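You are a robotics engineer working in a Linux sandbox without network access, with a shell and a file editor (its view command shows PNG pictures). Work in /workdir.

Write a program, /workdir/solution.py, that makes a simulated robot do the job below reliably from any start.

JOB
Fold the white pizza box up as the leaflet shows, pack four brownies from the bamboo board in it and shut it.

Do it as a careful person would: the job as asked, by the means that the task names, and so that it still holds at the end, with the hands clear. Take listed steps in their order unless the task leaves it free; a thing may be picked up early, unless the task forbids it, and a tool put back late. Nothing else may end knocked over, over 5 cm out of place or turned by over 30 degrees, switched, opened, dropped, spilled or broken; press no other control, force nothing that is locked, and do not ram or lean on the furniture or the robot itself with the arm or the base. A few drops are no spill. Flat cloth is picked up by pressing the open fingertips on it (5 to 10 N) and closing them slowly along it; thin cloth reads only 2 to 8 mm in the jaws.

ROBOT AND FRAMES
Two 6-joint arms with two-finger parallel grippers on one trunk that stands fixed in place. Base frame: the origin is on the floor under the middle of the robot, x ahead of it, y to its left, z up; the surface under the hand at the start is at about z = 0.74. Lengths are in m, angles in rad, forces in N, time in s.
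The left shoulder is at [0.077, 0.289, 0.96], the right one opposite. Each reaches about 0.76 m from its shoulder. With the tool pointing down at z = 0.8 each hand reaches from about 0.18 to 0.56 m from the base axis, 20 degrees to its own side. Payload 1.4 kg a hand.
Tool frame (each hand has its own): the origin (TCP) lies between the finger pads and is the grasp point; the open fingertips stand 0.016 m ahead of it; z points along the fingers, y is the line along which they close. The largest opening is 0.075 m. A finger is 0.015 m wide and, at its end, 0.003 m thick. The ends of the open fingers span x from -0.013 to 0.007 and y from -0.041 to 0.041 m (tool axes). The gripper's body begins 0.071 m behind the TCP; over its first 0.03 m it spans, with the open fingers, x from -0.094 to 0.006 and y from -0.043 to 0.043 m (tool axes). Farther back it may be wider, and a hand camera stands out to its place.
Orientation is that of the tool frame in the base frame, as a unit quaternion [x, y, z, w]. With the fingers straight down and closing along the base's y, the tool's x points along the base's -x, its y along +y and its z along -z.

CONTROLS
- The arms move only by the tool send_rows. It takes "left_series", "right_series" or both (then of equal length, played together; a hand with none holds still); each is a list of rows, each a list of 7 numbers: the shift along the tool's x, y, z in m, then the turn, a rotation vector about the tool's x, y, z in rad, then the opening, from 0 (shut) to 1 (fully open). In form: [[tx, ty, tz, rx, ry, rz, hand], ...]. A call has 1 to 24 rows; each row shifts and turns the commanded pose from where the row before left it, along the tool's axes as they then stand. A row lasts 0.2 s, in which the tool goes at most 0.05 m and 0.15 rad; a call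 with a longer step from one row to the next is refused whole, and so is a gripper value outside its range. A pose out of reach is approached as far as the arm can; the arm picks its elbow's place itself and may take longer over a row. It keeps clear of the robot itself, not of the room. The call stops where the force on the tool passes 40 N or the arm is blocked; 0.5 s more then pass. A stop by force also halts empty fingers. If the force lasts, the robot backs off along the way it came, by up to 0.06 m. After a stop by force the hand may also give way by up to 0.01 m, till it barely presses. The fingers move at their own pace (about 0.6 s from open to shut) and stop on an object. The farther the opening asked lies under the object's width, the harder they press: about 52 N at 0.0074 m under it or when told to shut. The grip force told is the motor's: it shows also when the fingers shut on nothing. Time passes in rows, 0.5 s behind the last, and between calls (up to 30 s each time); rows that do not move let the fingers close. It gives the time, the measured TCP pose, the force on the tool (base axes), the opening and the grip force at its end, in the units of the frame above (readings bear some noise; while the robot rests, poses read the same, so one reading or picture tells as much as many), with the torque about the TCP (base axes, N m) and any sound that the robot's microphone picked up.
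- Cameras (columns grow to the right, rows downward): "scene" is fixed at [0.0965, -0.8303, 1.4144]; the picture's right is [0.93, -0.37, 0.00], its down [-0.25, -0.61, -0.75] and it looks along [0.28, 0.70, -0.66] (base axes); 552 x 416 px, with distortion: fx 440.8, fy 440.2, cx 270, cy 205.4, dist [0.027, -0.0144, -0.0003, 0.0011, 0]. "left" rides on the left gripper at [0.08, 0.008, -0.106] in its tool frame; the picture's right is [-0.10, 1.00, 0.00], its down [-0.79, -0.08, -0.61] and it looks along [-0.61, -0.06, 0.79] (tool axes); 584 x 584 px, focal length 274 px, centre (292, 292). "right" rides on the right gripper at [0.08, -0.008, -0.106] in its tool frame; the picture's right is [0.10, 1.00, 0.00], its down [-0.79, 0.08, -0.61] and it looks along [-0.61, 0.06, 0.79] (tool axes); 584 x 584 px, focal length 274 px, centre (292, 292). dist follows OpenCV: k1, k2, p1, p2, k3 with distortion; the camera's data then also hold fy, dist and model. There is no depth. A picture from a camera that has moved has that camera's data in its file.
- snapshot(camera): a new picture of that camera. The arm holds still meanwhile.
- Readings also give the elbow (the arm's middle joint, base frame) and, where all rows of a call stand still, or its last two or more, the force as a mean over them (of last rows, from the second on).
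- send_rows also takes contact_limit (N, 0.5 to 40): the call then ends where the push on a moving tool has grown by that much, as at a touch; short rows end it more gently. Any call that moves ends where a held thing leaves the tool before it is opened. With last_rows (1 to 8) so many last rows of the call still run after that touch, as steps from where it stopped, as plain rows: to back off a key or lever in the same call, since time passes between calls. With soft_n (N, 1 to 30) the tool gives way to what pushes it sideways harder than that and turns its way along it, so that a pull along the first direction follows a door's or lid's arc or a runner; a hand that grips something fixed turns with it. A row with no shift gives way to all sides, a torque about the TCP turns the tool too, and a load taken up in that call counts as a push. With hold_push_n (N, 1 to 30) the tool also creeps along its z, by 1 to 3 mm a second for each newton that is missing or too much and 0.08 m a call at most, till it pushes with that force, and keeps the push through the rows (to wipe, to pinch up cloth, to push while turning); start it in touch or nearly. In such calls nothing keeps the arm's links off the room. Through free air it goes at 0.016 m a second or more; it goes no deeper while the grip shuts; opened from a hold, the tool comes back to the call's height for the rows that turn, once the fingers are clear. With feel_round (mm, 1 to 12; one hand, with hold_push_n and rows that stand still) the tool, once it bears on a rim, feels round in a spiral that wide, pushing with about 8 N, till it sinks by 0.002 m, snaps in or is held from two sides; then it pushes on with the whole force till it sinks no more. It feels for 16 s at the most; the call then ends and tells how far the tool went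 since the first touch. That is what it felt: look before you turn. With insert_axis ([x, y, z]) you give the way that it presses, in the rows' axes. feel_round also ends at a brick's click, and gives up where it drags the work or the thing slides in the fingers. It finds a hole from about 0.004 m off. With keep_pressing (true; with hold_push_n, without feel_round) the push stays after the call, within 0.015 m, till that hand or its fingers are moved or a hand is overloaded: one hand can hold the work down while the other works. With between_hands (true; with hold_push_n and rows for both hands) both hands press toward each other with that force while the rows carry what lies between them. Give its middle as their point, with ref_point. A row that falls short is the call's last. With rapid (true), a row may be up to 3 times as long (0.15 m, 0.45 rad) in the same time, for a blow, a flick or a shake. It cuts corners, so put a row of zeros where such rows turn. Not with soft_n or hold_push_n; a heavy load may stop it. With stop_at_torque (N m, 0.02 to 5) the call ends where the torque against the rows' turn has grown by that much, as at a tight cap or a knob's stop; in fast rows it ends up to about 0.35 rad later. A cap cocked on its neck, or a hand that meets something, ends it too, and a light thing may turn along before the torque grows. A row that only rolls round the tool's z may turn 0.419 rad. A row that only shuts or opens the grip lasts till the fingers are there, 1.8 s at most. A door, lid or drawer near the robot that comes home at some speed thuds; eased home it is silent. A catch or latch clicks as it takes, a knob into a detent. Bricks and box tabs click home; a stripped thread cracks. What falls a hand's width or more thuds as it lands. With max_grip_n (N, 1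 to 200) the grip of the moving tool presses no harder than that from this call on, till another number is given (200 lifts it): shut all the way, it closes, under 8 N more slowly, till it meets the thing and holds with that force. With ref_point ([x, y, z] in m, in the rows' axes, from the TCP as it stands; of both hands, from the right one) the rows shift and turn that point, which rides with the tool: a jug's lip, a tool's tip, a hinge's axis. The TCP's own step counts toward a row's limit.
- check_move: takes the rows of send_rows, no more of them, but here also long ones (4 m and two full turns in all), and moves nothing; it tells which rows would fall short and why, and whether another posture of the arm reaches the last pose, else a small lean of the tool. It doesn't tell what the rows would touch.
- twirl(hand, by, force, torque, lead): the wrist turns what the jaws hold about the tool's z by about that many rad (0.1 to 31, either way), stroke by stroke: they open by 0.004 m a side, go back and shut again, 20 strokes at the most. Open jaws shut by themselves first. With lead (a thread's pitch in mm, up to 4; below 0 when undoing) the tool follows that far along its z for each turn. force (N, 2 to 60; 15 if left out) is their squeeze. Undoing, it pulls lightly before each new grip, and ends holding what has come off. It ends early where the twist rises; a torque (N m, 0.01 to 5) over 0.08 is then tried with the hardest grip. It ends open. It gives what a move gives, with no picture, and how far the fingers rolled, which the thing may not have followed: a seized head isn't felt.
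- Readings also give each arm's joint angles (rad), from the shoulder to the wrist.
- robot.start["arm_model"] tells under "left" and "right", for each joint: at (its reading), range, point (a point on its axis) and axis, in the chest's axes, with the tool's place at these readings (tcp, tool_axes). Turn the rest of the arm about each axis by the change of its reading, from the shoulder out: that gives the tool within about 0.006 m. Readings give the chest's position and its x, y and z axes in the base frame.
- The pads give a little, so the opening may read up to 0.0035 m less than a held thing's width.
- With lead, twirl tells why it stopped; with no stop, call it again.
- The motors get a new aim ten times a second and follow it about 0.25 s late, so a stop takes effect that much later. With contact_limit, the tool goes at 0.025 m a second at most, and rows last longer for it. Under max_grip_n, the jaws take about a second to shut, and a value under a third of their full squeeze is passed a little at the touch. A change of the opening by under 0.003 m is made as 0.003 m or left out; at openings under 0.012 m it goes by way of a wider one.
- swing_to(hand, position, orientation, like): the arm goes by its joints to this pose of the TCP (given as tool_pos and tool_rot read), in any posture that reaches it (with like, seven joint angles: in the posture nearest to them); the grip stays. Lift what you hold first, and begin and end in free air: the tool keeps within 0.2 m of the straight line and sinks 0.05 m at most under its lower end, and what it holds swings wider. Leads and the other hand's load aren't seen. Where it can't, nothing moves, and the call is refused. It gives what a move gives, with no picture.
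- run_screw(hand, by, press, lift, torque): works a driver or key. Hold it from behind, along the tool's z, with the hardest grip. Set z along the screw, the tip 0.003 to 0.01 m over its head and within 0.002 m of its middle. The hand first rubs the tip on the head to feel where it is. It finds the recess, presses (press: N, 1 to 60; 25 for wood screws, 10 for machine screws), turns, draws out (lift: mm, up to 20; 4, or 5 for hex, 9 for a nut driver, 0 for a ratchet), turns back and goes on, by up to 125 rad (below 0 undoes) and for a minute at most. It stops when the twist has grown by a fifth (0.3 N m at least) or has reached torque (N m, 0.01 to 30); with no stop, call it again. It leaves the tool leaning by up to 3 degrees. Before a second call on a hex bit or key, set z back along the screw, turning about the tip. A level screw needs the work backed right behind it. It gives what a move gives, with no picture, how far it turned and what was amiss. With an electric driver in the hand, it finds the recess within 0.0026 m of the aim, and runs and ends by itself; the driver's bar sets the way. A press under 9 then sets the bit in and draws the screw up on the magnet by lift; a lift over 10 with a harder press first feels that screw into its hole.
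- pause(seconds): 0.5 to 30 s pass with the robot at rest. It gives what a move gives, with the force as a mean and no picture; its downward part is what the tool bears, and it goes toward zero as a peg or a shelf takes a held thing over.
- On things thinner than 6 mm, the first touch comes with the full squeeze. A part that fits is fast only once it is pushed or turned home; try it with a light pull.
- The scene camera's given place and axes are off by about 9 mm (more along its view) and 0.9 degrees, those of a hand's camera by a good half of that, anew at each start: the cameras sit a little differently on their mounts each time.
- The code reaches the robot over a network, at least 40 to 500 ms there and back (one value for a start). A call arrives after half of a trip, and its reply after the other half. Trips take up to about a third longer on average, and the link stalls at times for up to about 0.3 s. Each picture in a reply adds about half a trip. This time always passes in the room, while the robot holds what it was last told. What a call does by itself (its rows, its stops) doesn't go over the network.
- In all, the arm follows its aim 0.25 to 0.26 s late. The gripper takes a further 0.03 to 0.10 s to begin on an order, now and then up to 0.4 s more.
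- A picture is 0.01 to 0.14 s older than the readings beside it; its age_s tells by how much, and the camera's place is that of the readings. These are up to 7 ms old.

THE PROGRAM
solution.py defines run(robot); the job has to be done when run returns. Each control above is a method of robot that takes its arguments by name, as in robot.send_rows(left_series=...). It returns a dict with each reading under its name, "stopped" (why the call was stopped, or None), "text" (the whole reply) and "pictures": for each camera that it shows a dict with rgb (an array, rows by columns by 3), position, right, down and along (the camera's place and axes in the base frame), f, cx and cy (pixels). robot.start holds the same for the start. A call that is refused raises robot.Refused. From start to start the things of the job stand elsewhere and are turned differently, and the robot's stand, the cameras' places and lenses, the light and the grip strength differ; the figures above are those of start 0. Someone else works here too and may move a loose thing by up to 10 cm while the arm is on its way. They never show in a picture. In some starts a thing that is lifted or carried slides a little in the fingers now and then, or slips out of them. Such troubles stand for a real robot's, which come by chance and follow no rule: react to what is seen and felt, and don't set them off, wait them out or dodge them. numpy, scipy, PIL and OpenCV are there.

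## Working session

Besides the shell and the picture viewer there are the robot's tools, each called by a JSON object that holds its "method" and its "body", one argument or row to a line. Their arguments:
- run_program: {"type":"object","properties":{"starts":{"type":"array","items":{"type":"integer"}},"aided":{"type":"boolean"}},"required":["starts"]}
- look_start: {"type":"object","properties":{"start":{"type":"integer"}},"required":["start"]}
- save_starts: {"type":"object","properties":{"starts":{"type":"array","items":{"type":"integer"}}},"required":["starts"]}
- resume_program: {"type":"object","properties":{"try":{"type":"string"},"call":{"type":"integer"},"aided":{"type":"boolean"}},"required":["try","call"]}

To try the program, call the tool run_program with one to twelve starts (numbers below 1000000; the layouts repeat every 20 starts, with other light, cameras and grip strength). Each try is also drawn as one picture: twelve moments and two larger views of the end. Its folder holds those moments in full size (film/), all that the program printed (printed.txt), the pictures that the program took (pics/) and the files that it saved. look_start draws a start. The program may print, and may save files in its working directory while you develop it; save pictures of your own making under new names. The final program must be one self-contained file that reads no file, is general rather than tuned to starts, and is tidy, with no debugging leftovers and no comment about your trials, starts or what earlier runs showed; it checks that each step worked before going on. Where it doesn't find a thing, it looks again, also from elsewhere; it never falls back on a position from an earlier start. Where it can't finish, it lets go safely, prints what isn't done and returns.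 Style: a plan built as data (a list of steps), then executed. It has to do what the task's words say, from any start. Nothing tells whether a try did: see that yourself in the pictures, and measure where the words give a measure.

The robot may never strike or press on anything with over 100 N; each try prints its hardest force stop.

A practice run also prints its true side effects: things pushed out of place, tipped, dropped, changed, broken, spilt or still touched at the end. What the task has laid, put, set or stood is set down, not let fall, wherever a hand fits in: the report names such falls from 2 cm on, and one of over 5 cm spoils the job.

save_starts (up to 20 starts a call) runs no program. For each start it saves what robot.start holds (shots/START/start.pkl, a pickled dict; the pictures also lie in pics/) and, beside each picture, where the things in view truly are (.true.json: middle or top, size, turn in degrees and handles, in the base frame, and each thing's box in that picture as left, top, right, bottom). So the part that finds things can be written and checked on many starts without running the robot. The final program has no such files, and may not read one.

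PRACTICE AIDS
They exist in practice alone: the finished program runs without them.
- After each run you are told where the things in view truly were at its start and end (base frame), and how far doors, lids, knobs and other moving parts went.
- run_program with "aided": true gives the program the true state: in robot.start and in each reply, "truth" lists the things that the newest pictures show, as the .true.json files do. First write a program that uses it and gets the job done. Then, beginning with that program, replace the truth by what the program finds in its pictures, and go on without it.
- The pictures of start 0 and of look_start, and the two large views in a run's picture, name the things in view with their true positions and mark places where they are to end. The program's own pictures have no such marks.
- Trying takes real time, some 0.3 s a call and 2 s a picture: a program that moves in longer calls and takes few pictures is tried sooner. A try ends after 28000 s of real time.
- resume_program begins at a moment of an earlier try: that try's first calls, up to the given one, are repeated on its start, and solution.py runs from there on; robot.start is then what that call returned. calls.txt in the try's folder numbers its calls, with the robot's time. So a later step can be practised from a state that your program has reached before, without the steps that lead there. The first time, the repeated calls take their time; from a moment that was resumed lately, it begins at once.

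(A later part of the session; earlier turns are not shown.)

```bash
cd /workdir; cat p/40_vision.py p/50_rig.py
```

```text
# ---------------------------------------------------------------- seeing

BEARINGS = 16
APEX = vec(6.5, 0, 13)                                        # the fingertips' top as the hand camera sees it
POSE_NOISE = np.diag(np.r_[[0.8] * 3, [0.003] * 3] ** 2)      # what the arm model leaves unexplained


def sample(image, pixels):
    pixels = pixels.astype(np.float32)
    return cv2.remap(image, pixels[..., 0], pixels[..., 1], cv2.INTER_LINEAR, borderMode=cv2.BORDER_REPLICATE)


def camera_pose(picture):
    axes = np.array([picture['right'], picture['down'], picture['along']]).T
    return frame(squared_up(axes), np.array(picture['position']) * 1000)


def fingertip_pixel(picture, guess):
    """The topmost point of the dark finger near this pixel, or None."""
    left, top = (guess - 36).astype(int)
    patch = cv2.GaussianBlur(picture['rgb'][top:top + 92, left:left + 72, 0].astype(np.float32), (0, 0), 0.6)
    patch = cv2.resize(patch, None, fx=4, fy=4, interpolation=cv2.INTER_CUBIC)
    dark, light = np.percentile(patch, (3, 70))
    finger = cv2.morphologyEx((patch < dark + 0.36 * (light - dark)).astype(np.uint8), cv2.MORPH_OPEN,
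                              cv2.getStructuringElement(cv2.MORPH_ELLIPSE, (13, 13)))
    labels = cv2.connectedComponents(finger)[1]
    if not labels[-1].any():
        return None
    rows, columns = np.nonzero(labels == np.bincount(labels[-1][labels[-1] > 0]).argmax())
    if rows.min() < 2:
        return None
    return vec(columns[rows < rows.min() + 6].mean() + 0.5, rows.min()) / 4 + (left, top)


def mount_shift(picture, mount, width):
    """How far the camera sits from its given mount, judged by where the open fingertips show; None if unclear."""
    tips = np.array([APEX + (0, side * (width / 2 + 1.4), 0) for side in (-1, 1)])
    centre, rays = vec(picture['cx'], picture['cy']), []
    for tip in apply(inverse(mount), tips):
        pixel = fingertip_pixel(picture, picture['f'] * tip[:2] / tip[2] + centre)
        if pixel is None:
            return None
        rays.append(mount[:3, :3] @ np.r_[(pixel - centre) / picture['f'], 1])
    lengths, misfit = np.linalg.lstsq(np.c_[-rays[0], rays[1]], tips[1] - tips[0], rcond=None)[:2]
    shift = (tips - lengths[:, None] * rays).mean(0) - mount[:3, 3]
    return shift if misfit.sum() < 9 and np.abs(shift).max() < 20 else None


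class View:
    """A hand camera's picture, with the robot masked out. Spheres are given in the camera's frame."""

    def __init__(self, picture, spheres):
        self.rgb = cv2.GaussianBlur(picture['rgb'].astype(np.float32), (0, 0), 0.7)
        self.focal, self.centre = picture['f'], vec(picture['cx'], picture['cy']) - 0.5
        self.shade = np.log(self.rgb[..., 2] + 12)
        self.size = np.array(self.shade.shape[::-1])
        rays = self.rays(np.stack(np.meshgrid(*[np.arange(1.5, n, 4) for n in self.size]), -1))
        spheres = spheres[np.linalg.norm(spheres[:, :3], axis=1) > spheres[:, 3] + 5]
        covered = (rays @ spheres[:, :3].T > np.sqrt((spheres[:, :3] ** 2).sum(1) - spheres[:, 3] ** 2)).any(-1)
        covered = cv2.resize(cv2.dilate(covered.astype(np.uint8), np.ones((3, 3))), tuple(self.size.tolist()))
        self.clear = np.pad(1 - covered[4:-4, 4:-4], 4).astype(np.float32)
        self.contrast, self.maps = None, {}

    def rays(self, pixels):
        rays = np.concatenate([(pixels - self.centre) / self.focal, np.ones_like(pixels[..., :1])], -1)
        return rays / np.linalg.norm(rays, axis=-1, keepdims=True)

    def pixels(self, points):
        """Where points of the camera's frame show; those behind it fall far outside."""
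        depth = points[..., 2:]
        return np.where(depth > 20, self.focal * points[..., :2] / np.maximum(depth, 20) + self.centre, -1e4)

    def project(self, outline, cameras, chosen):
        """For each camera pose and chosen sample: pixel, outward unit normal, and weight (0 where not in sight)."""
        axes, eyes = cameras[:, :3, :3], cameras[:, None, :3, 3]
        points = outline.points[chosen] - eyes
        pixels = self.pixels(points @ axes)
        along = self.pixels((points + outline.along[chosen]) @ axes) - pixels
        outward = self.pixels((points + outline.outward[chosen]) @ axes) - pixels
        scale = np.linalg.norm(along, axis=-1) + 1e-9
        normals = along[..., ::-1] * (1, -1) / scale[..., None]
        normals *= np.sign((normals * outward).sum(-1))[..., None]
        return pixels, normals, outline.weight[chosen] * np.minimum(scale, 1) * (sample(self.clear, pixels) > 0.9)

    def edge_maps(self, slack):
        """For each bearing: evidence (-1 to 1) of a step to darker within `slack` pixels, then of any step."""
        if self.contrast is None:
            x, y = np.meshgrid(*[np.arange(-7, 8)] * 2)
            steps = []
            for bearing in np.arange(BEARINGS // 2) * 360 / BEARINGS:
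                across, along = x * cos(bearing) + y * sin(bearing), y * cos(bearing) - x * sin(bearing)
                kernel = -across * np.exp(-across ** 2 / 2.5 - along ** 2 / 24)
                steps.append(cv2.filter2D(self.shade, -1, 2 * kernel / np.abs(kernel).sum()) * self.clear)
            self.contrast = [np.clip((step - 0.06) / 0.16, 0, 1) for step in steps + [-step for step in steps]]
        if slack not in self.maps:
            disc = cv2.getStructuringElement(cv2.MORPH_ELLIPSE, (2 * slack + 1, 2 * slack + 1))
            darker = [cv2.dilate(step, disc) for step in self.contrast]
            either = [np.maximum(darker[i], 0.8 * darker[i - BEARINGS // 2]) for i in range(BEARINGS)]
            self.maps[slack] = np.array([cv2.blur(near, (slack, slack)) - 0.3 - 0.6 * cv2.blur(near, (81, 81))
                                         for near in darker + either])
        return self.maps[slack]

    def score(self, outline, cameras, chosen, slack):
        """How well the chosen samples lie on edges of the picture, for each camera pose."""
        pixels, normals, weight = self.project(outline, cameras, chosen)
        bearing = np.rint(np.arctan2(normals[..., 1], normals[..., 0]) * BEARINGS / (2 * np.pi)).astype(int) % BEARINGS
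        pixels = np.clip(np.rint(pixels), 0, self.size - 1).astype(int)
        evidence = self.edge_maps(slack)[bearing + BEARINGS * ~outline.white[chosen], pixels[..., 1], pixels[..., 0]]
        return (weight * evidence).sum(-1)

    def nearest_edges(self, pixels, normals, white, reach):
        """Distance along each normal to the likeliest edge, and whether there is one."""
        places = np.arange(-reach - 1, reach + 1.01, 0.5)
        line = pixels[:, None] + places[:, None] * normals[:, None]
        aside = (normals[:, ::-1] * (1, -1))[:, None]
        profile = np.mean([sample(self.shade, line + shift * aside) for shift in (-3, -1.5, 0, 1.5, 3)], 0)
        step, places = (profile[:, :-4] - profile[:, 4:]) * (sample(self.clear, line[:, 2:-2]) > 0.9), places[2:-2]
        step = np.where(white[:, None], step, np.maximum(step, -0.6 * step))
        best = (np.minimum(step, 0.35 + 0.1 * step) * np.exp(-0.6 * (places / reach) ** 2)).argmax(1)
        inside = (best > 0) & (best < len(places) - 1)
        best, rows = np.clip(best, 1, len(places) - 2), np.arange(len(pixels))
        before, peak, after = step[rows, best - 1], step[rows, best], step[rows, best + 1]
        refined = np.clip(0.5 * (after - before) / np.maximum(2 * peak - before - after, 1e-3), -1, 1)
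        return places[best] + 0.5 * refined, inside & (peak > 0.07)


class Match:
    """The camera pose and loose folds that lay the outline on a view's edges, refined from a first guess."""

    def __init__(self, view, camera, folds, expected, covariance):
        self.camera, self.folds, self.prior = camera, dict(folds), covariance
        loose = [name for name in HINGES if folds[name] > 2]
        self.found = self.sought = 0.0
        stiffness = np.diag(np.r_[np.zeros(6), [np.radians(8) ** -2] * len(loose)])
        stiffness[:6, :6] = np.linalg.inv(covariance)
        self.information = stiffness
        for reach in (10, 7, 5, 4, 3, 3):
            outline = Outline(self.folds, self.camera[:3, 3])
            pixels, normals, weight = (a[0] for a in view.project(outline, self.camera[None], slice(None)))
            used = np.flatnonzero(outline.shown & (weight > 0))
            if len(used) < 8:
                self.found = self.sought = 0.0
                return
            gaps, found = view.nearest_edges(pixels[used], normals[used], outline.white[used], reach)
            slopes = self.slopes(view, outline, used, normals[used], loose)
            drift = np.r_[step_between(expected, self.camera), np.radians([self.folds[n] - folds[n] for n in loose])]
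            step = np.zeros(len(drift))
            for tolerance in np.maximum(reach / 3 * 0.75 ** np.arange(6), 0.9):
                misses = (gaps - slopes @ step) / tolerance
                trust = 0.25 * found * weight[used] / ((1 + misses ** 2) * tolerance) ** 2
                self.information = slopes.T @ (slopes * trust[:, None]) + stiffness
                step = np.linalg.solve(self.information, slopes.T @ (trust * gaps) - stiffness @ drift)
            self.camera = nudged(self.camera, step)
            for name, change in zip(loose, np.degrees(step[6:])):
                self.folds[name] += change
        self.weights, self.hits = np.zeros((2, len(EDGE_PANEL)))
        self.weights[used] = weight[used]
        self.hits[used] = weight[used] * (found & (np.abs(gaps - slopes @ step) < 1.8))
        self.sought, self.found = self.weights.sum(), self.hits.sum()
        self.surprise = (drift + step)[:6] @ stiffness[:6, :6] @ (drift + step)[:6]

    def slopes(self, view, outline, used, normals, loose):
        """Pixels that each sample moves along its normal, per unit of camera motion and of each loose fold."""
        points, axes = outline.points[used], self.camera[:3, :3]
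        rays = points - self.camera[:3, 3]
        local = rays @ axes
        depth = local[:, 2:]
        pull = np.c_[normals, -(normals * local[:, :2]).sum(1, keepdims=True) / depth] * view.focal / depth @ axes.T
        columns = [-pull, -np.cross(rays, pull)]
        for name in loose:
            pose, (point, axis) = outline.poses[name], PANELS[name][1:3]
            swing = np.cross(pose[:3, :2] @ axis, points - apply(pose, (*point, CARD / 2)))
            columns.append((carried_by(name)[used] * (swing * pull).sum(1))[:, None])
        return np.hstack(columns)

    @property
    def merit(self):
        return 2 * self.found - self.sought - 0.5 * min(self.surprise, 30) if self.sought else -np.inf

    @property
    def good(self):
        return self.found > max(15, 0.6 * self.sought)


def span(name, low, high, stride=4):
    """Alternatives for one fold."""
    return [{name: angle} for angle in np.arange(low, high + 0.1, stride)]


def pairs(first, second):
    return [{**a, **b} for a in first for b in second]


def camera_grid(camera, reach, turn, stride):
    """Camera poses for a box shifted by up to `reach` mm and turned by up to `turn` degrees."""
    def steps(limit, size):
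        return np.arange(-round(limit / size), round(limit / size) + 1) * size

    shifts = np.stack(np.meshgrid(steps(reach, stride), steps(reach, stride), [0]), -1).reshape(-1, 3)
    return [np.array([frame(turned[:3, :3], turned[:3, 3] + shift) for shift in shifts])
            for turned in (frame(rz(yaw), 0) @ camera for yaw in steps(turn, 2.5))]


def best_guesses(view, grid, alternatives, count, wide=False):
    """The best distinct (camera pose, folds) among these."""
    eye = grid[len(grid) // 2][:, :3, 3].mean(0)
    cameras, scores = np.concatenate(grid), []
    for folds in alternatives:
        outline = Outline(folds, eye)
        chosen = np.flatnonzero((outline.shown | wide & ~EDGE_IS_CREASE) & (np.arange(len(EDGE_PANEL)) % 3 == 0))
        scores.append(np.concatenate([view.score(outline, poses, chosen, 7 if wide else 5) for poses in grid]))
    scores, angles, best = np.array(scores), np.array([list(folds.values()) for folds in alternatives]), []
    while len(best) < count and np.isfinite(scores.max()):
        i, j = np.unravel_index(scores.argmax(), scores.shape)
        best.append((cameras[j], alternatives[i]))
        close = np.linalg.norm(cameras[:, :3, 3] - cameras[j, :3, 3], axis=1) < (25 if wide else 12)
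        scores[np.ix_(np.abs(angles - angles[i]).max(1) < 10, close)] = -np.inf
    return best


def best_match(view, camera, covariance, folds, doubts):
    """The best match near a camera pose; each doubt lists alternatives for some folds."""
    spread = np.sqrt(np.diag(covariance))
    grid = camera_grid(camera, min(2.5 * spread[:2].max(), 30), min(2 * np.degrees(spread[5]), 10),
                       np.clip(camera[2, 3] / 40, 4, 7))
    guesses = best_guesses(view, grid, [folds], 2)
    for doubt in doubts:
        guesses = best_guesses(view, grid, [{**guesses[0][1], **option} for option in doubt], 3)
    matches = [Match(view, *guess, camera, covariance) for guess in [(camera, guesses[0][1]), *guesses]]
    return max(matches, key=lambda match: match.merit)


class World:
    """What is believed: the box's place and the arms' errors (one Kalman filter), and the fold angles."""

    PART = {'left': slice(3, 20), 'right': slice(20, 37)}

    def __init__(self):
        self.state = np.r_[390, -190, 0, ERROR_MEAN, ERROR_MEAN]
        self.covariance = np.diag(np.r_[100, 100, 30, ERROR_SPREAD, ERROR_SPREAD] ** 2)
        self.folds = dict.fromkeys(HINGES, 0.0)

    @property
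    def box(self):
        return on_table(*self.state[:3])

    def errors(self, side):
        return self.state[self.PART[side]]

    def set_mount(self, side, shift):
        places = np.r_[self.PART[side]][11:14]
        self.state[places], self.covariance[places, places] = shift, 0.4 ** 2

    def fix_arms(self):
        self.covariance[3:], self.covariance[:, 3:] = 0, 0

    def unsettle(self, shift, turn):
        """Allows for the box having moved by about this much."""
        self.covariance[:3, :3] += np.diag(vec(shift, shift, turn) ** 2)

    def linearise(self, side, camera_at, state):
        """The camera's pose in the box frame in this state, its derivative and its covariance."""
        def camera(values):
            return inverse(on_table(*values[:3])) @ camera_at(values[self.PART[side]])

        pose, slopes = camera(state), np.zeros((6, len(state)))
        for i in np.r_[:3, self.PART[side]]:
            if self.covariance[i, i] > 0:
                slopes[:, i] = step_between(pose, camera(state + 1e-3 * (np.arange(len(state)) == i))) / 1e-3
        return pose, slopes, slopes @ self.covariance @ slopes.T + POSE_NOISE

    def absorb(self, side, camera_at, match):
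        """Kalman update from a matched camera pose."""
        state = self.state
        for _ in range(4):
            pose, slopes, spread = self.linearise(side, camera_at, state)
            gain = self.covariance @ slopes.T @ np.linalg.inv(spread)
            state = self.state + gain @ (step_between(pose, match.camera) + slopes @ (state - self.state))
        information = match.information.copy()
        information[:6, :6] += np.linalg.inv(spread) - np.linalg.inv(match.prior)
        self.covariance = self.covariance - gain @ (spread - np.linalg.inv(information)[:6, :6]) @ gain.T
        self.state, self.folds = state, match.folds

    def observe(self, side, camera_at, view, doubts=()):
        """Takes in a view, searching the whole table if need be. Gives the match, or None."""
        camera, _, spread = self.linearise(side, camera_at, self.state)
        match = best_match(view, camera, spread, self.folds, doubts)
        if not match.good or match.surprise > 40 or self.covariance[0, 0] > 50 ** 2:
            spread = spread + np.diag(vec(6, 6, 0, 0, 0, 0.03) ** 2)
            others = [best_match(view, guess, spread, self.folds, doubts)
                      for guess, _ in best_guesses(view, camera_grid(camera, 140, 35, 9), [self.folds], 4, True)]
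            other = max(others, key=lambda match: match.merit)
            if other.good and other.merit > match.merit + 5:
                match = other
                self.unsettle(100, 30)
        if not match.good:
            return None
        self.absorb(side, camera_at, match)
        return match


# ---------------------------------------------------------------- moving

TIP = vec(3, 0, 16)                # between the fingertips, in the tool frame
OPEN = 75.0


def pad(side, width, height=0):
    """A point on one finger's gripping face, `height` above its end."""
    return TIP + (0, side * width / 2, -height)


def quaternion_axes(quaternion):
    *axis, scalar = quaternion
    return rotation(np.array(axis) * 2 * np.arctan2(np.linalg.norm(axis), scalar) / (np.linalg.norm(axis) + 1e-12))


class Hand:
    """One arm: where its hand truly is, and the commands that bring it somewhere."""

    def __init__(self, rig, side, arm):
        self.rig, self.side, self.arm = rig, side, arm
        self.commanded, self.opening = self.read_pose, self.width

    def read(self, name):
        return self.rig.reply[f'{self.side}_{name}']

    @property
    def read_pose(self):
        return frame(quaternion_axes(self.read('tool_rot')), np.array(self.read('tool_pos')) * 1000)

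    @property
    def joints(self):
        return self.arm.solve(self.read_pose, np.array(self.read('joint angles'))[JOINTS])[0]

    @property
    def width(self):
        return self.read('width') * 1000

    @property
    def force(self):
        """The force on the hand, in the box frame."""
        return self.rig.world.box[:3, :3].T @ self.read('ft_force')

    @property
    def load(self):
        """Force and torque on the hand in the base frame; a reading within its noise counts as none."""
        load = np.r_[self.read('ft_force'), np.array(self.read('torque')) * 1000]
        return load * np.clip(np.linalg.norm(load[:3]) / 3 - 1, 0, 1)

    @property
    def errors(self):
        return self.rig.world.errors(self.side)

    @property
    def pose(self):
        """The hand's true pose in the box frame."""
        return inverse(self.rig.world.box) @ self.arm.true_pose(self.joints, self.errors, self.load)

    def where(self, point=TIP):
        return apply(self.pose, point)

    def aim(self, axes, place, point=TIP, push=(0, 0, 0)):
        """The command that puts a point of the tool at a place, where it exerts the force `push`."""
        box = self.rig.world.box
        pose, force = box @ frame(axes, place - axes @ point), box[:3, :3] @ push
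        return self.arm.command(pose, self.errors, np.r_[force, np.cross(pose[:3, :3] @ point, force)])

    def rows(self, aims, opening=None, stride=30, turn=7.5):
        """Pose and opening for each row of the straight ways through these aims."""
        rows, start = [], self.commanded
        for aim, width in zip(aims, np.broadcast_to(self.opening if opening is None else opening, len(aims))):
            step = step_between(start, aim)
            count = int(np.ceil(max(np.linalg.norm(step[:3]) / stride, np.degrees(np.linalg.norm(step[3:])) / turn, 1)))
            rows += [(nudged(start, step * (i + 1) / count), float(width)) for i in range(count)]
            start = aim
        return rows

    def series(self, rows):
        """The rows in the robot's own form; they count as commanded from now on."""
        series = []
        for pose, width in rows:
            step = inverse(self.commanded) @ pose
            series.append([*(step[:3, 3] / 1000).tolist(), *rotvec(step[:3, :3]).tolist(), min(max(width / OPEN, 0), 1)])
            self.commanded, self.opening = pose, width
        return series

    def go(self, *aims, opening=None, stride=30, turn=7.5, **options):
        self.rig.send({self: self.rows(aims, opening, stride, turn)}, **options)

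    def grip(self, opening, force=200):
        self.go(self.commanded, opening=opening, max_grip_n=force)

    def shift(self, offset, **options):
        self.go(nudged(self.commanded, np.r_[self.rig.world.box[:3, :3] @ offset, 0, 0, 0]), **options)

    def swing(self, start, aim):
        """Poses along the straight line in joint space."""
        first, (last, margin) = self.arm.solve(start)[0], self.arm.solve(aim)
        if margin < 0:
            raise Setback(f'a pose is out of reach of the {self.side} hand')
        poses = [start]
        for joints in between(first, last, 100):
            pose = self.arm.forward(joints)[0]
            step = step_between(poses[-1], pose)
            if np.linalg.norm(step[:3]) > 38 or np.linalg.norm(step[3:]) > 0.115:
                poses.append(pose)
        return poses[1:] + [aim]

    def travel(self, *aims, opening=None, **options):
        """Moves through free air."""
        poses = [self.commanded]
        for aim in aims:
            poses += self.swing(poses[-1], aim)
        self.go(*poses[1:], opening=opening, stride=49, turn=8.5, **options)

    def settle(self, axes, place, point=TIP, tolerance=1.2, **options):
        """Goes to a place in free air and works off what the joints' friction leaves over."""
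        bias = np.zeros(3)
        for _ in range(3):
            self.go(self.aim(axes, place + bias, point), **options)
            miss = place - self.where(point)
            if np.abs(miss).max() < tolerance:
                break
            bias += np.clip(0.8 * miss, -4, 4)

    def snap(self):
        """A picture, the camera's pose as a function of the arm's errors, and the spheres that fill both arms."""
        picture = self.rig.robot.snapshot(camera=self.side)['pictures'][self.side]
        joints, load = self.joints, self.load
        mount = inverse(self.read_pose) @ camera_pose(picture)

        def camera_at(errors):
            return self.arm.true_pose(joints, errors, load) @ nudged(frame(np.eye(3), APEX), errors[11:]) @ frame(
                np.eye(3), -APEX) @ mount

        return picture, mount, camera_at, [(hand, hand.joints, hand.load, hand.width) for hand in self.rig.hands]

    def view(self, picture, camera_at, postures):
        spheres = np.vstack([hand.arm.spheres(joints, hand.arm.true_pose(joints, hand.errors, load), width)
                             for hand, joints, load, width in postures])
        spheres[:, :3] = apply(inverse(camera_at(self.errors)), spheres[:, :3])
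        return View(picture, spheres)

    def look(self, *doubts, moved=8):
        """Updates the box's place, which may have changed by `moved`, and its folds; tells whether it was seen."""
        picture, _, camera_at, postures = self.snap()
        self.rig.world.unsettle(moved, moved / 4)
        return self.rig.world.observe(self.side, camera_at, self.view(picture, camera_at, postures), doubts)


class Rig:
    """The robot with its two hands, and what it believes about the world."""

    def __init__(self, robot):
        self.robot, self.reply, self.world = robot, robot.start, World()
        chest = frame(squared_up(np.array(self.reply['chest axes']).T), np.array(self.reply['chest position']) * 1000)
        self.hands = [Hand(self, side, Arm(self.reply['arm_model'][side], chest)) for side in ('left', 'right')]
        self.left, self.right = self.hands
        self.clicks = 0

    @property
    def folds(self):
        return self.world.folds

    def send(self, rows, **options):
        """Plays rows for one hand or both. The way goes on after a held thing has left a hand."""
        while any(rows.values()):
            count = min(max(map(len, rows.values())), 24)
            self.reply = self.robot.send_rows(**options, **{
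                f'{hand.side}_series': hand.series((way + [(way or [(hand.commanded, hand.opening)])[-1]] * count)[:count])
                for hand, way in rows.items()})
            text = self.reply['text']
            self.clicks += text.count('click')
            if not self.reply['stopped'] and 'out of reach' not in text:
                rows = {hand: way[count:] for hand, way in rows.items()}
                continue
            wanted = {hand: rows.get(hand) or [(hand.commanded, hand.opening)] for hand in self.hands}
            for hand in self.hands:
                hand.commanded = hand.read_pose
            if 'left the tool' not in text:
                raise Setback(self.reply['stopped'] or 'a pose was out of reach')
            done = int(re.search(r'row (\d+)', text)[1]) - 1
            rest = {hand: way[min(done, len(way) - 1):] for hand, way in wanted.items()}
            rows = {hand: hand.rows([way[0][0]], way[0][1], 12, 4) + way[1:] for hand, way in rest.items()}

    def place(self, panel, point, out=0, folds={}):
        """Where a point of the flat blank is, `out` off its panel's outer face, with some folds set otherwise."""
        return apply(panel_poses({**self.folds, **folds})[panel], (*point, -out))

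    def normal(self, panel, folds={}):
        """The direction in which a panel's inner face looks."""
        return panel_poses({**self.folds, **folds})[panel][:3, 2]
```

```bash
cd /workdir; cat p/60_basics.py p/70_flaps.py
```

```text
# ---------------------------------------------------------------- getting ready, holding and shifting the blank

PARKED = {'left': frame(att(-10), (300, 170, 950)), 'right': frame(att(10), (300, -360, 970))}
# Attitudes and base-frame places from which each hand views the flat blank to learn its arm's errors.
SURVEY = {
    'right': [((-90, 30, 50), (360, -200, 850)), ((-105, 90, 30), (390, -300, 835)), ((-75, -90, 30), (450, -210, 850)),
              ((90, 30, 50), (380, -260, 850)), ((75, 45, 50), (480, -390, 850)), ((105, -135, 30), (320, -150, 835)),
              ((30, 150, 0), (420, -340, 825))],
    'left': [((-105, 15, 50), (420, -50, 850)), ((-105, -90, 50), (400, -60, 850)), ((-90, -120, 40), (350, -170, 840)),
             ((0, -15, 20), (370, -100, 840)), ((30, -15, 50), (380, -140, 850)), ((75, -105, 50), (440, -70, 850)),
             ((45, -135, 40), (380, -70, 835))],
}


def park(rig, *sides):
    for side in sides:
        getattr(rig, side).travel(PARKED[side])


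def survey(rig):
    """Finds the blank and calibrates both arms on it."""
    shots = {hand: [hand.snap()] for hand in rig.hands}
    park(rig, 'left')
    for hand in (rig.right, rig.left):
        for angles, place in SURVEY[hand.side]:
            hand.travel(frame(att(*angles), place), opening=OPEN)
            shots[hand].append(hand.snap())
        park(rig, hand.side)
        shifts = [mount_shift(picture, mount, hand.width) for picture, mount, _, _ in shots[hand]]
        shifts = [shift for shift in shifts if shift is not None]
        if len(shifts) >= 3:
            rig.world.set_mount(hand.side, np.median(shifts, 0))
    for hand in (rig.right, rig.left):
        seen = [rig.world.observe(hand.side, camera_at, hand.view(picture, camera_at, postures))
                for picture, _, camera_at, postures in shots[hand]]
        if sum(match is not None for match in seen) < 5:
            raise Setback('the flat blank was not seen well enough')
    rig.world.fix_arms()


class Bearing:
    """Keeps a point of the hand, which sticks where it touches, bearing with a set force while the hand turns."""

    def __init__(self, hand):
        self.hand, self.extra, self.twist = hand, np.zeros(3), np.zeros(3)

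    def aim(self, axes, place, point, push):
        return self.hand.aim(rotation(self.twist) @ axes, place, point, push + self.extra)

    def go(self, stances, push, lead_in=(), **options):
        """Each stance is (attitude, place, tool point); errors of force and attitude correct the next move."""
        hand = self.hand
        hand.go(*lead_in, *[self.aim(*stance, push) for stance in stances], **{'stride': 5, 'turn': 3, **options})
        self.extra = np.clip(self.extra + (0.4, 0.4, 0.6) * (push + hand.force), (-6, -6, -18), (6, 6, 18))
        self.twist = np.clip(self.twist + 0.5 * rotvec(stances[-1][0] @ hand.pose[:3, :3].T), -0.05, 0.05)

    def land(self, stance, force):
        """Comes down from just above the card and builds up the force."""
        axes, place, point = stance
        self.hand.settle(axes, place + 3 * UP, point, tolerance=1.6)
        self.go([stance], -0.45 * force * UP, [self.hand.aim(axes, place - UP, point)] * 2, stride=3)
        for _ in range(3):
            self.go([stance], -force * UP)
            if abs(self.hand.force[2] - force) < 3.5:
                return
        if self.hand.force[2] < 0.6 * force:
            raise Setback('the fingers did not come to bear on the card')


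def ease_off(hand, distance, point=TIP, **options):
    """Takes the load off a point of the hand, then draws the hand back along its fingers."""
    axes, place = hand.pose[:3, :3], hand.where(point)
    hand.go(hand.aim(axes, place, point), hand.aim(axes, place + 5 * UP, point), stride=5)
    hand.go(hand.aim(axes, place + 5 * UP - distance * axes[:, 2], point), **options)


def must_look(hand, *doubts, **options):
    match = hand.look(*doubts, **options)
    if not match:
        raise Setback('the box was not where it was looked for')
    return match


def hover(hand, axes, place, *doubts, point=TIP, opening=None, moved=8):
    """Goes to a place over the box and looks; follows the box if that has moved."""
    for _ in range(3):
        hand.travel(hand.aim(axes, place, point), opening=opening, max_grip_n=200)
        match = must_look(hand, *doubts, moved=moved)
        if np.linalg.norm((hand.where(point) - place)[:2]) < 25:
            return match
    raise Setback('the box does not stay in its place')


def slide(hand, spot, move, force=16):
    """Moves the box by two fingertips on its floor. It turns only while it slides, so the way may take a bend."""
    axes, bearing, yaw = att(0), Bearing(hand), np.degrees(rotvec(move[:3, :3])[2])
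    bearing.land((axes, spot, TIP), force)
    start = hand.where() * (1, 1, 0) + CARD * UP
    goal = apply(move, start)
    bend = (start + goal) / 2 - vec(0, np.sqrt(max(9 * yaw ** 2 - np.sum((goal - start) ** 2) / 4, 0)), 0)
    way = [start]
    for corner in (bend, goal):
        way += between(way[-1], corner, int(np.linalg.norm(corner - way[-1]) / 22) + 1)
    lengths = np.linalg.norm(np.diff(way, axis=0), axis=1)
    press, lead, spin = force - bearing.extra[2], np.zeros(3), 0
    for place, share, length, last in zip(way[1:], np.cumsum(lengths) / lengths.sum(), lengths, way):
        drag, turned = 0.4 * force * (place - last) / length, rz(share * yaw) @ axes
        hand.go(hand.aim(rz(spin + np.clip(yaw, -1.5, 1.5)) @ rotation(bearing.twist) @ turned, place + lead, TIP,
                         drag - press * UP), stride=6, turn=2)
        lead = np.clip(lead + 0.6 * (place - hand.where()) * (1, 1, 0), -10, 10)
        spin = np.clip(spin + 0.6 * np.degrees(rotvec(turned @ hand.pose[:3, :3].T)[2]), -1.5, 1.5)
        press -= 0.6 * (hand.force[2] - force)
    held = hand.rig.world.box @ hand.pose @ inverse(frame(axes, start - axes @ TIP))
    ease_off(hand, 60)
    hand.rig.world.state[:3] = *held[:2, 3], np.degrees(rotvec(held[:3, :3])[2])


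def stands_at(rig, x, y):
    return np.all(np.abs(rig.world.state[:3] - (x, y, 0)) < (8, 8, 3.5))


def centre(rig, x, y):
    """Slides the box until it stands square at this place of the table."""
    spot = vec(0, -15, CARD)
    if stands_at(rig, x, y):
        return
    for _ in range(5):
        hover(rig.right, att(0), spot + 75 * UP, opening=OPEN)
        if stands_at(rig, x, y):
            return
        slide(rig.right, spot, inverse(rig.world.box) @ on_table(x, y, 0))
    raise Setback('the box could not be slid to its place')


# Hand, attitude and place on the floor panel for holding the box down, each clear of work at another corner.
PINS = {'front': ('left', att(-15, -90, 32), (0, 42)), 'near': ('left', att(-92, -42, 41), (-20, 0)),
        'back': ('right', att(5, 85, 25), (10, -42)), 'middle': ('right', att(-20, 75, 28), (8, -27))}


@contextmanager
def pinned(rig, name, force=24):
    """Holds the floor panel down with one hand meanwhile."""
    side, axes, spot = PINS[name]
    hand, place = getattr(rig, side), vec(*spot, CARD + 2)
    hover(hand, axes, place + 30 * UP - 50 * axes[:, 2], opening=0)
    Bearing(hand).land((axes, place, TIP), force)
    yield
    ease_off(hand, 0)
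    hand.go(hand.aim(axes, place + 40 * UP - 50 * axes[:, 2]))
    park(rig, side)


# ---------------------------------------------------------------- raising flaps that lie flat on the table

class Flap:
    """A flap as the right hand works it: one fingertip bears on the card inside the crease, the other takes the edge."""

    def __init__(self, hinges, outward, crease, length, sideways, face, rise=0):
        self.hinges, self.outward, self.crease, self.rise = hinges, outward, crease, rise
        self.length, self.sideways, self.face = length, sideways, face

    def angle(self, rig):
        return sum(rig.folds[name] for name in self.hinges)

    def doubt(self, low, high):
        return [{name: share * angle for name, share in self.hinges.items()} for angle in np.arange(low, high + 1, 3)]

    def stance(self, tilt, width, inset, height=0):
        axes = att(self.face, self.outward, tilt)
        side = -np.sign(axes[:, 1] @ rz(self.outward)[:, 0])
        return axes, rz(self.outward) @ (self.crease - inset, self.sideways, CARD + height), pad(side, width + 3)


FLAPS = {
    'far wall': Flap({'far wall': 1}, 0, 86.5, 48.5, -10, 90),
    'near wall': Flap({'near wall': 1}, 180, 86.5, 48.5, 10, 90),
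    'inner wall': Flap({'rim': 0.33, 'inner': 0.67}, 90, 143, 49.8, 22, 0, 3),
    'far wing': Flap({'far wing': 1}, 0, 81.2, 41.2, -235, -90),
    'near wing': Flap({'near wing': 1}, 180, 81.2, 41.2, 235, -90),
    'flap': Flap({'flap': 1}, -90, 313.4, 39.9, 0, 0),
}
BEARING_FORCE = 25


def roll_edge_up(hand, flap, bearing, tilt, roll=38):
    """Grips the flap's edge and rolls the hand about the bearing fingertip; briskly, for the edge creeps off."""
    hand.grip(0, 8)
    width = hand.width
    place = hand.where(flap.stance(tilt, width, 0)[2]) * (1, 1, 0) + CARD * UP
    stances = [flap.stance(goal, width - 4 * (goal / roll) ** 2, 0) for goal in between(tilt, roll, 8)]
    bearing.go([(axes, place, point) for axes, _, point in stances], -BEARING_FORCE * UP, stride=20, turn=7,
               max_grip_n=13)
    width, axes = hand.width, hand.pose[:3, :3]
    held, opened = (flap.stance(0, gap, 0)[2] for gap in (width, width + 12))
    place = hand.where(held)
    hand.go(hand.aim(axes, place + UP, held), hand.aim(axes, place + 7 * UP, opened), opening=[width + 3, width + 12],
            stride=12, max_grip_n=200)


def close_upright(hand, flap, bearing, inset):
    """Shuts the jaws on a half raised flap and bends it past upright; tells whether the flap gave."""
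    for width in (34, 23, 12):
        bearing.go([flap.stance(0, width, inset)], -20 * UP, opening=width, max_grip_n=14, stride=4)
        if hand.width > width + 8:
            return False
    hand.go(hand.aim(*flap.stance(4, 8, inset - 2), -8 * UP), hand.aim(*flap.stance(8, 3, 4)), opening=0, max_grip_n=25)
    hand.go(hand.aim(*flap.stance(19, 3, 5, 4)))
    hand.go(hand.aim(*flap.stance(0, 3, 4, 5)))
    hand.go(hand.aim(*flap.stance(0, 55, 7, 6)), opening=55, max_grip_n=200)
    return True


def raise_flap(rig, name):
    """Works a flap up stroke by stroke; it springs part of the way back after each."""
    hand, flap = rig.right, FLAPS[name]
    for _ in range(9):
        axes, place, point = flap.stance(0, 65, 12, 62)
        hover(hand, axes, place, flap.doubt(0, 72), point=point, opening=65)
        angle = flap.angle(rig)
        if angle > 45:
            return
        flat, inset = angle < 4, 15 if angle < 25 else 9
        tilt, width = -3.2 if flat else -1, min(OPEN, inset + flap.length * cos(angle) + (4 if flat else 6))
        hand.go(hand.aim(*flap.stance(tilt, width, inset, 14)), opening=width)
        must_look(hand, moved=2)
        bearing = Bearing(hand)
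        bearing.land(flap.stance(tilt, width, inset), BEARING_FORCE)
        if angle < 33 or not close_upright(hand, flap, bearing, inset):
            roll_edge_up(hand, flap, bearing, tilt)
        hand.go(hand.aim(*flap.stance(0, 65, inset, 50)), opening=65)
    raise Setback(f'the {name} did not come up')


def fold_over(rig, name, wanted):
    """With one fingertip bearing far inside the crease, the other sweeps a raised flap over, till it rests upright."""
    hand, flap = rig.right, FLAPS[name]
    for _ in range(5):
        axes, place, point = flap.stance(0, OPEN, 40, 65)
        hover(hand, axes, place, flap.doubt(0, 100), point=point, opening=OPEN)
        if flap.angle(rig) > wanted:
            return
        if flap.angle(rig) < 40:
            raise Setback(f'the {name} has sunk back')
        inset, lever = min(48, OPEN - 6 - flap.rise - flap.length * cos(flap.angle(rig))), 0.63 * flap.length
        way = [(6, 72), (12, 68)]
        for angle in np.arange(70, 171 if inset > 0.9 * flap.length else 141, 10):
            ahead = inset + lever * cos(angle) + CARD / 2 * sin(angle)
            above = lever * sin(angle) - CARD / 2 * (1 + cos(angle)) + 2 * flap.rise * angle / 180
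            way.append((np.degrees(np.arctan2(above, ahead)), np.hypot(ahead, above)))
        bearing = Bearing(hand)
        bearing.land(flap.stance(-1, OPEN, inset), BEARING_FORCE)
        for leg in np.array_split(np.array(way), 3):
            bearing.go([flap.stance(tilt, width - 3, inset) for tilt, width in leg], -BEARING_FORCE * UP, turn=4,
                       stride=8, opening=leg[:, 1], max_grip_n=30)
        back = way[-2::-2] + [(0, OPEN)]
        bearing.go([flap.stance(tilt, width - 3, inset) for tilt, width in back], -13 * UP, turn=5, stride=10,
                   opening=[width for _, width in back], max_grip_n=200)
        ease_off(hand, 60)
    raise Setback(f'the {name} did not fold over')
```

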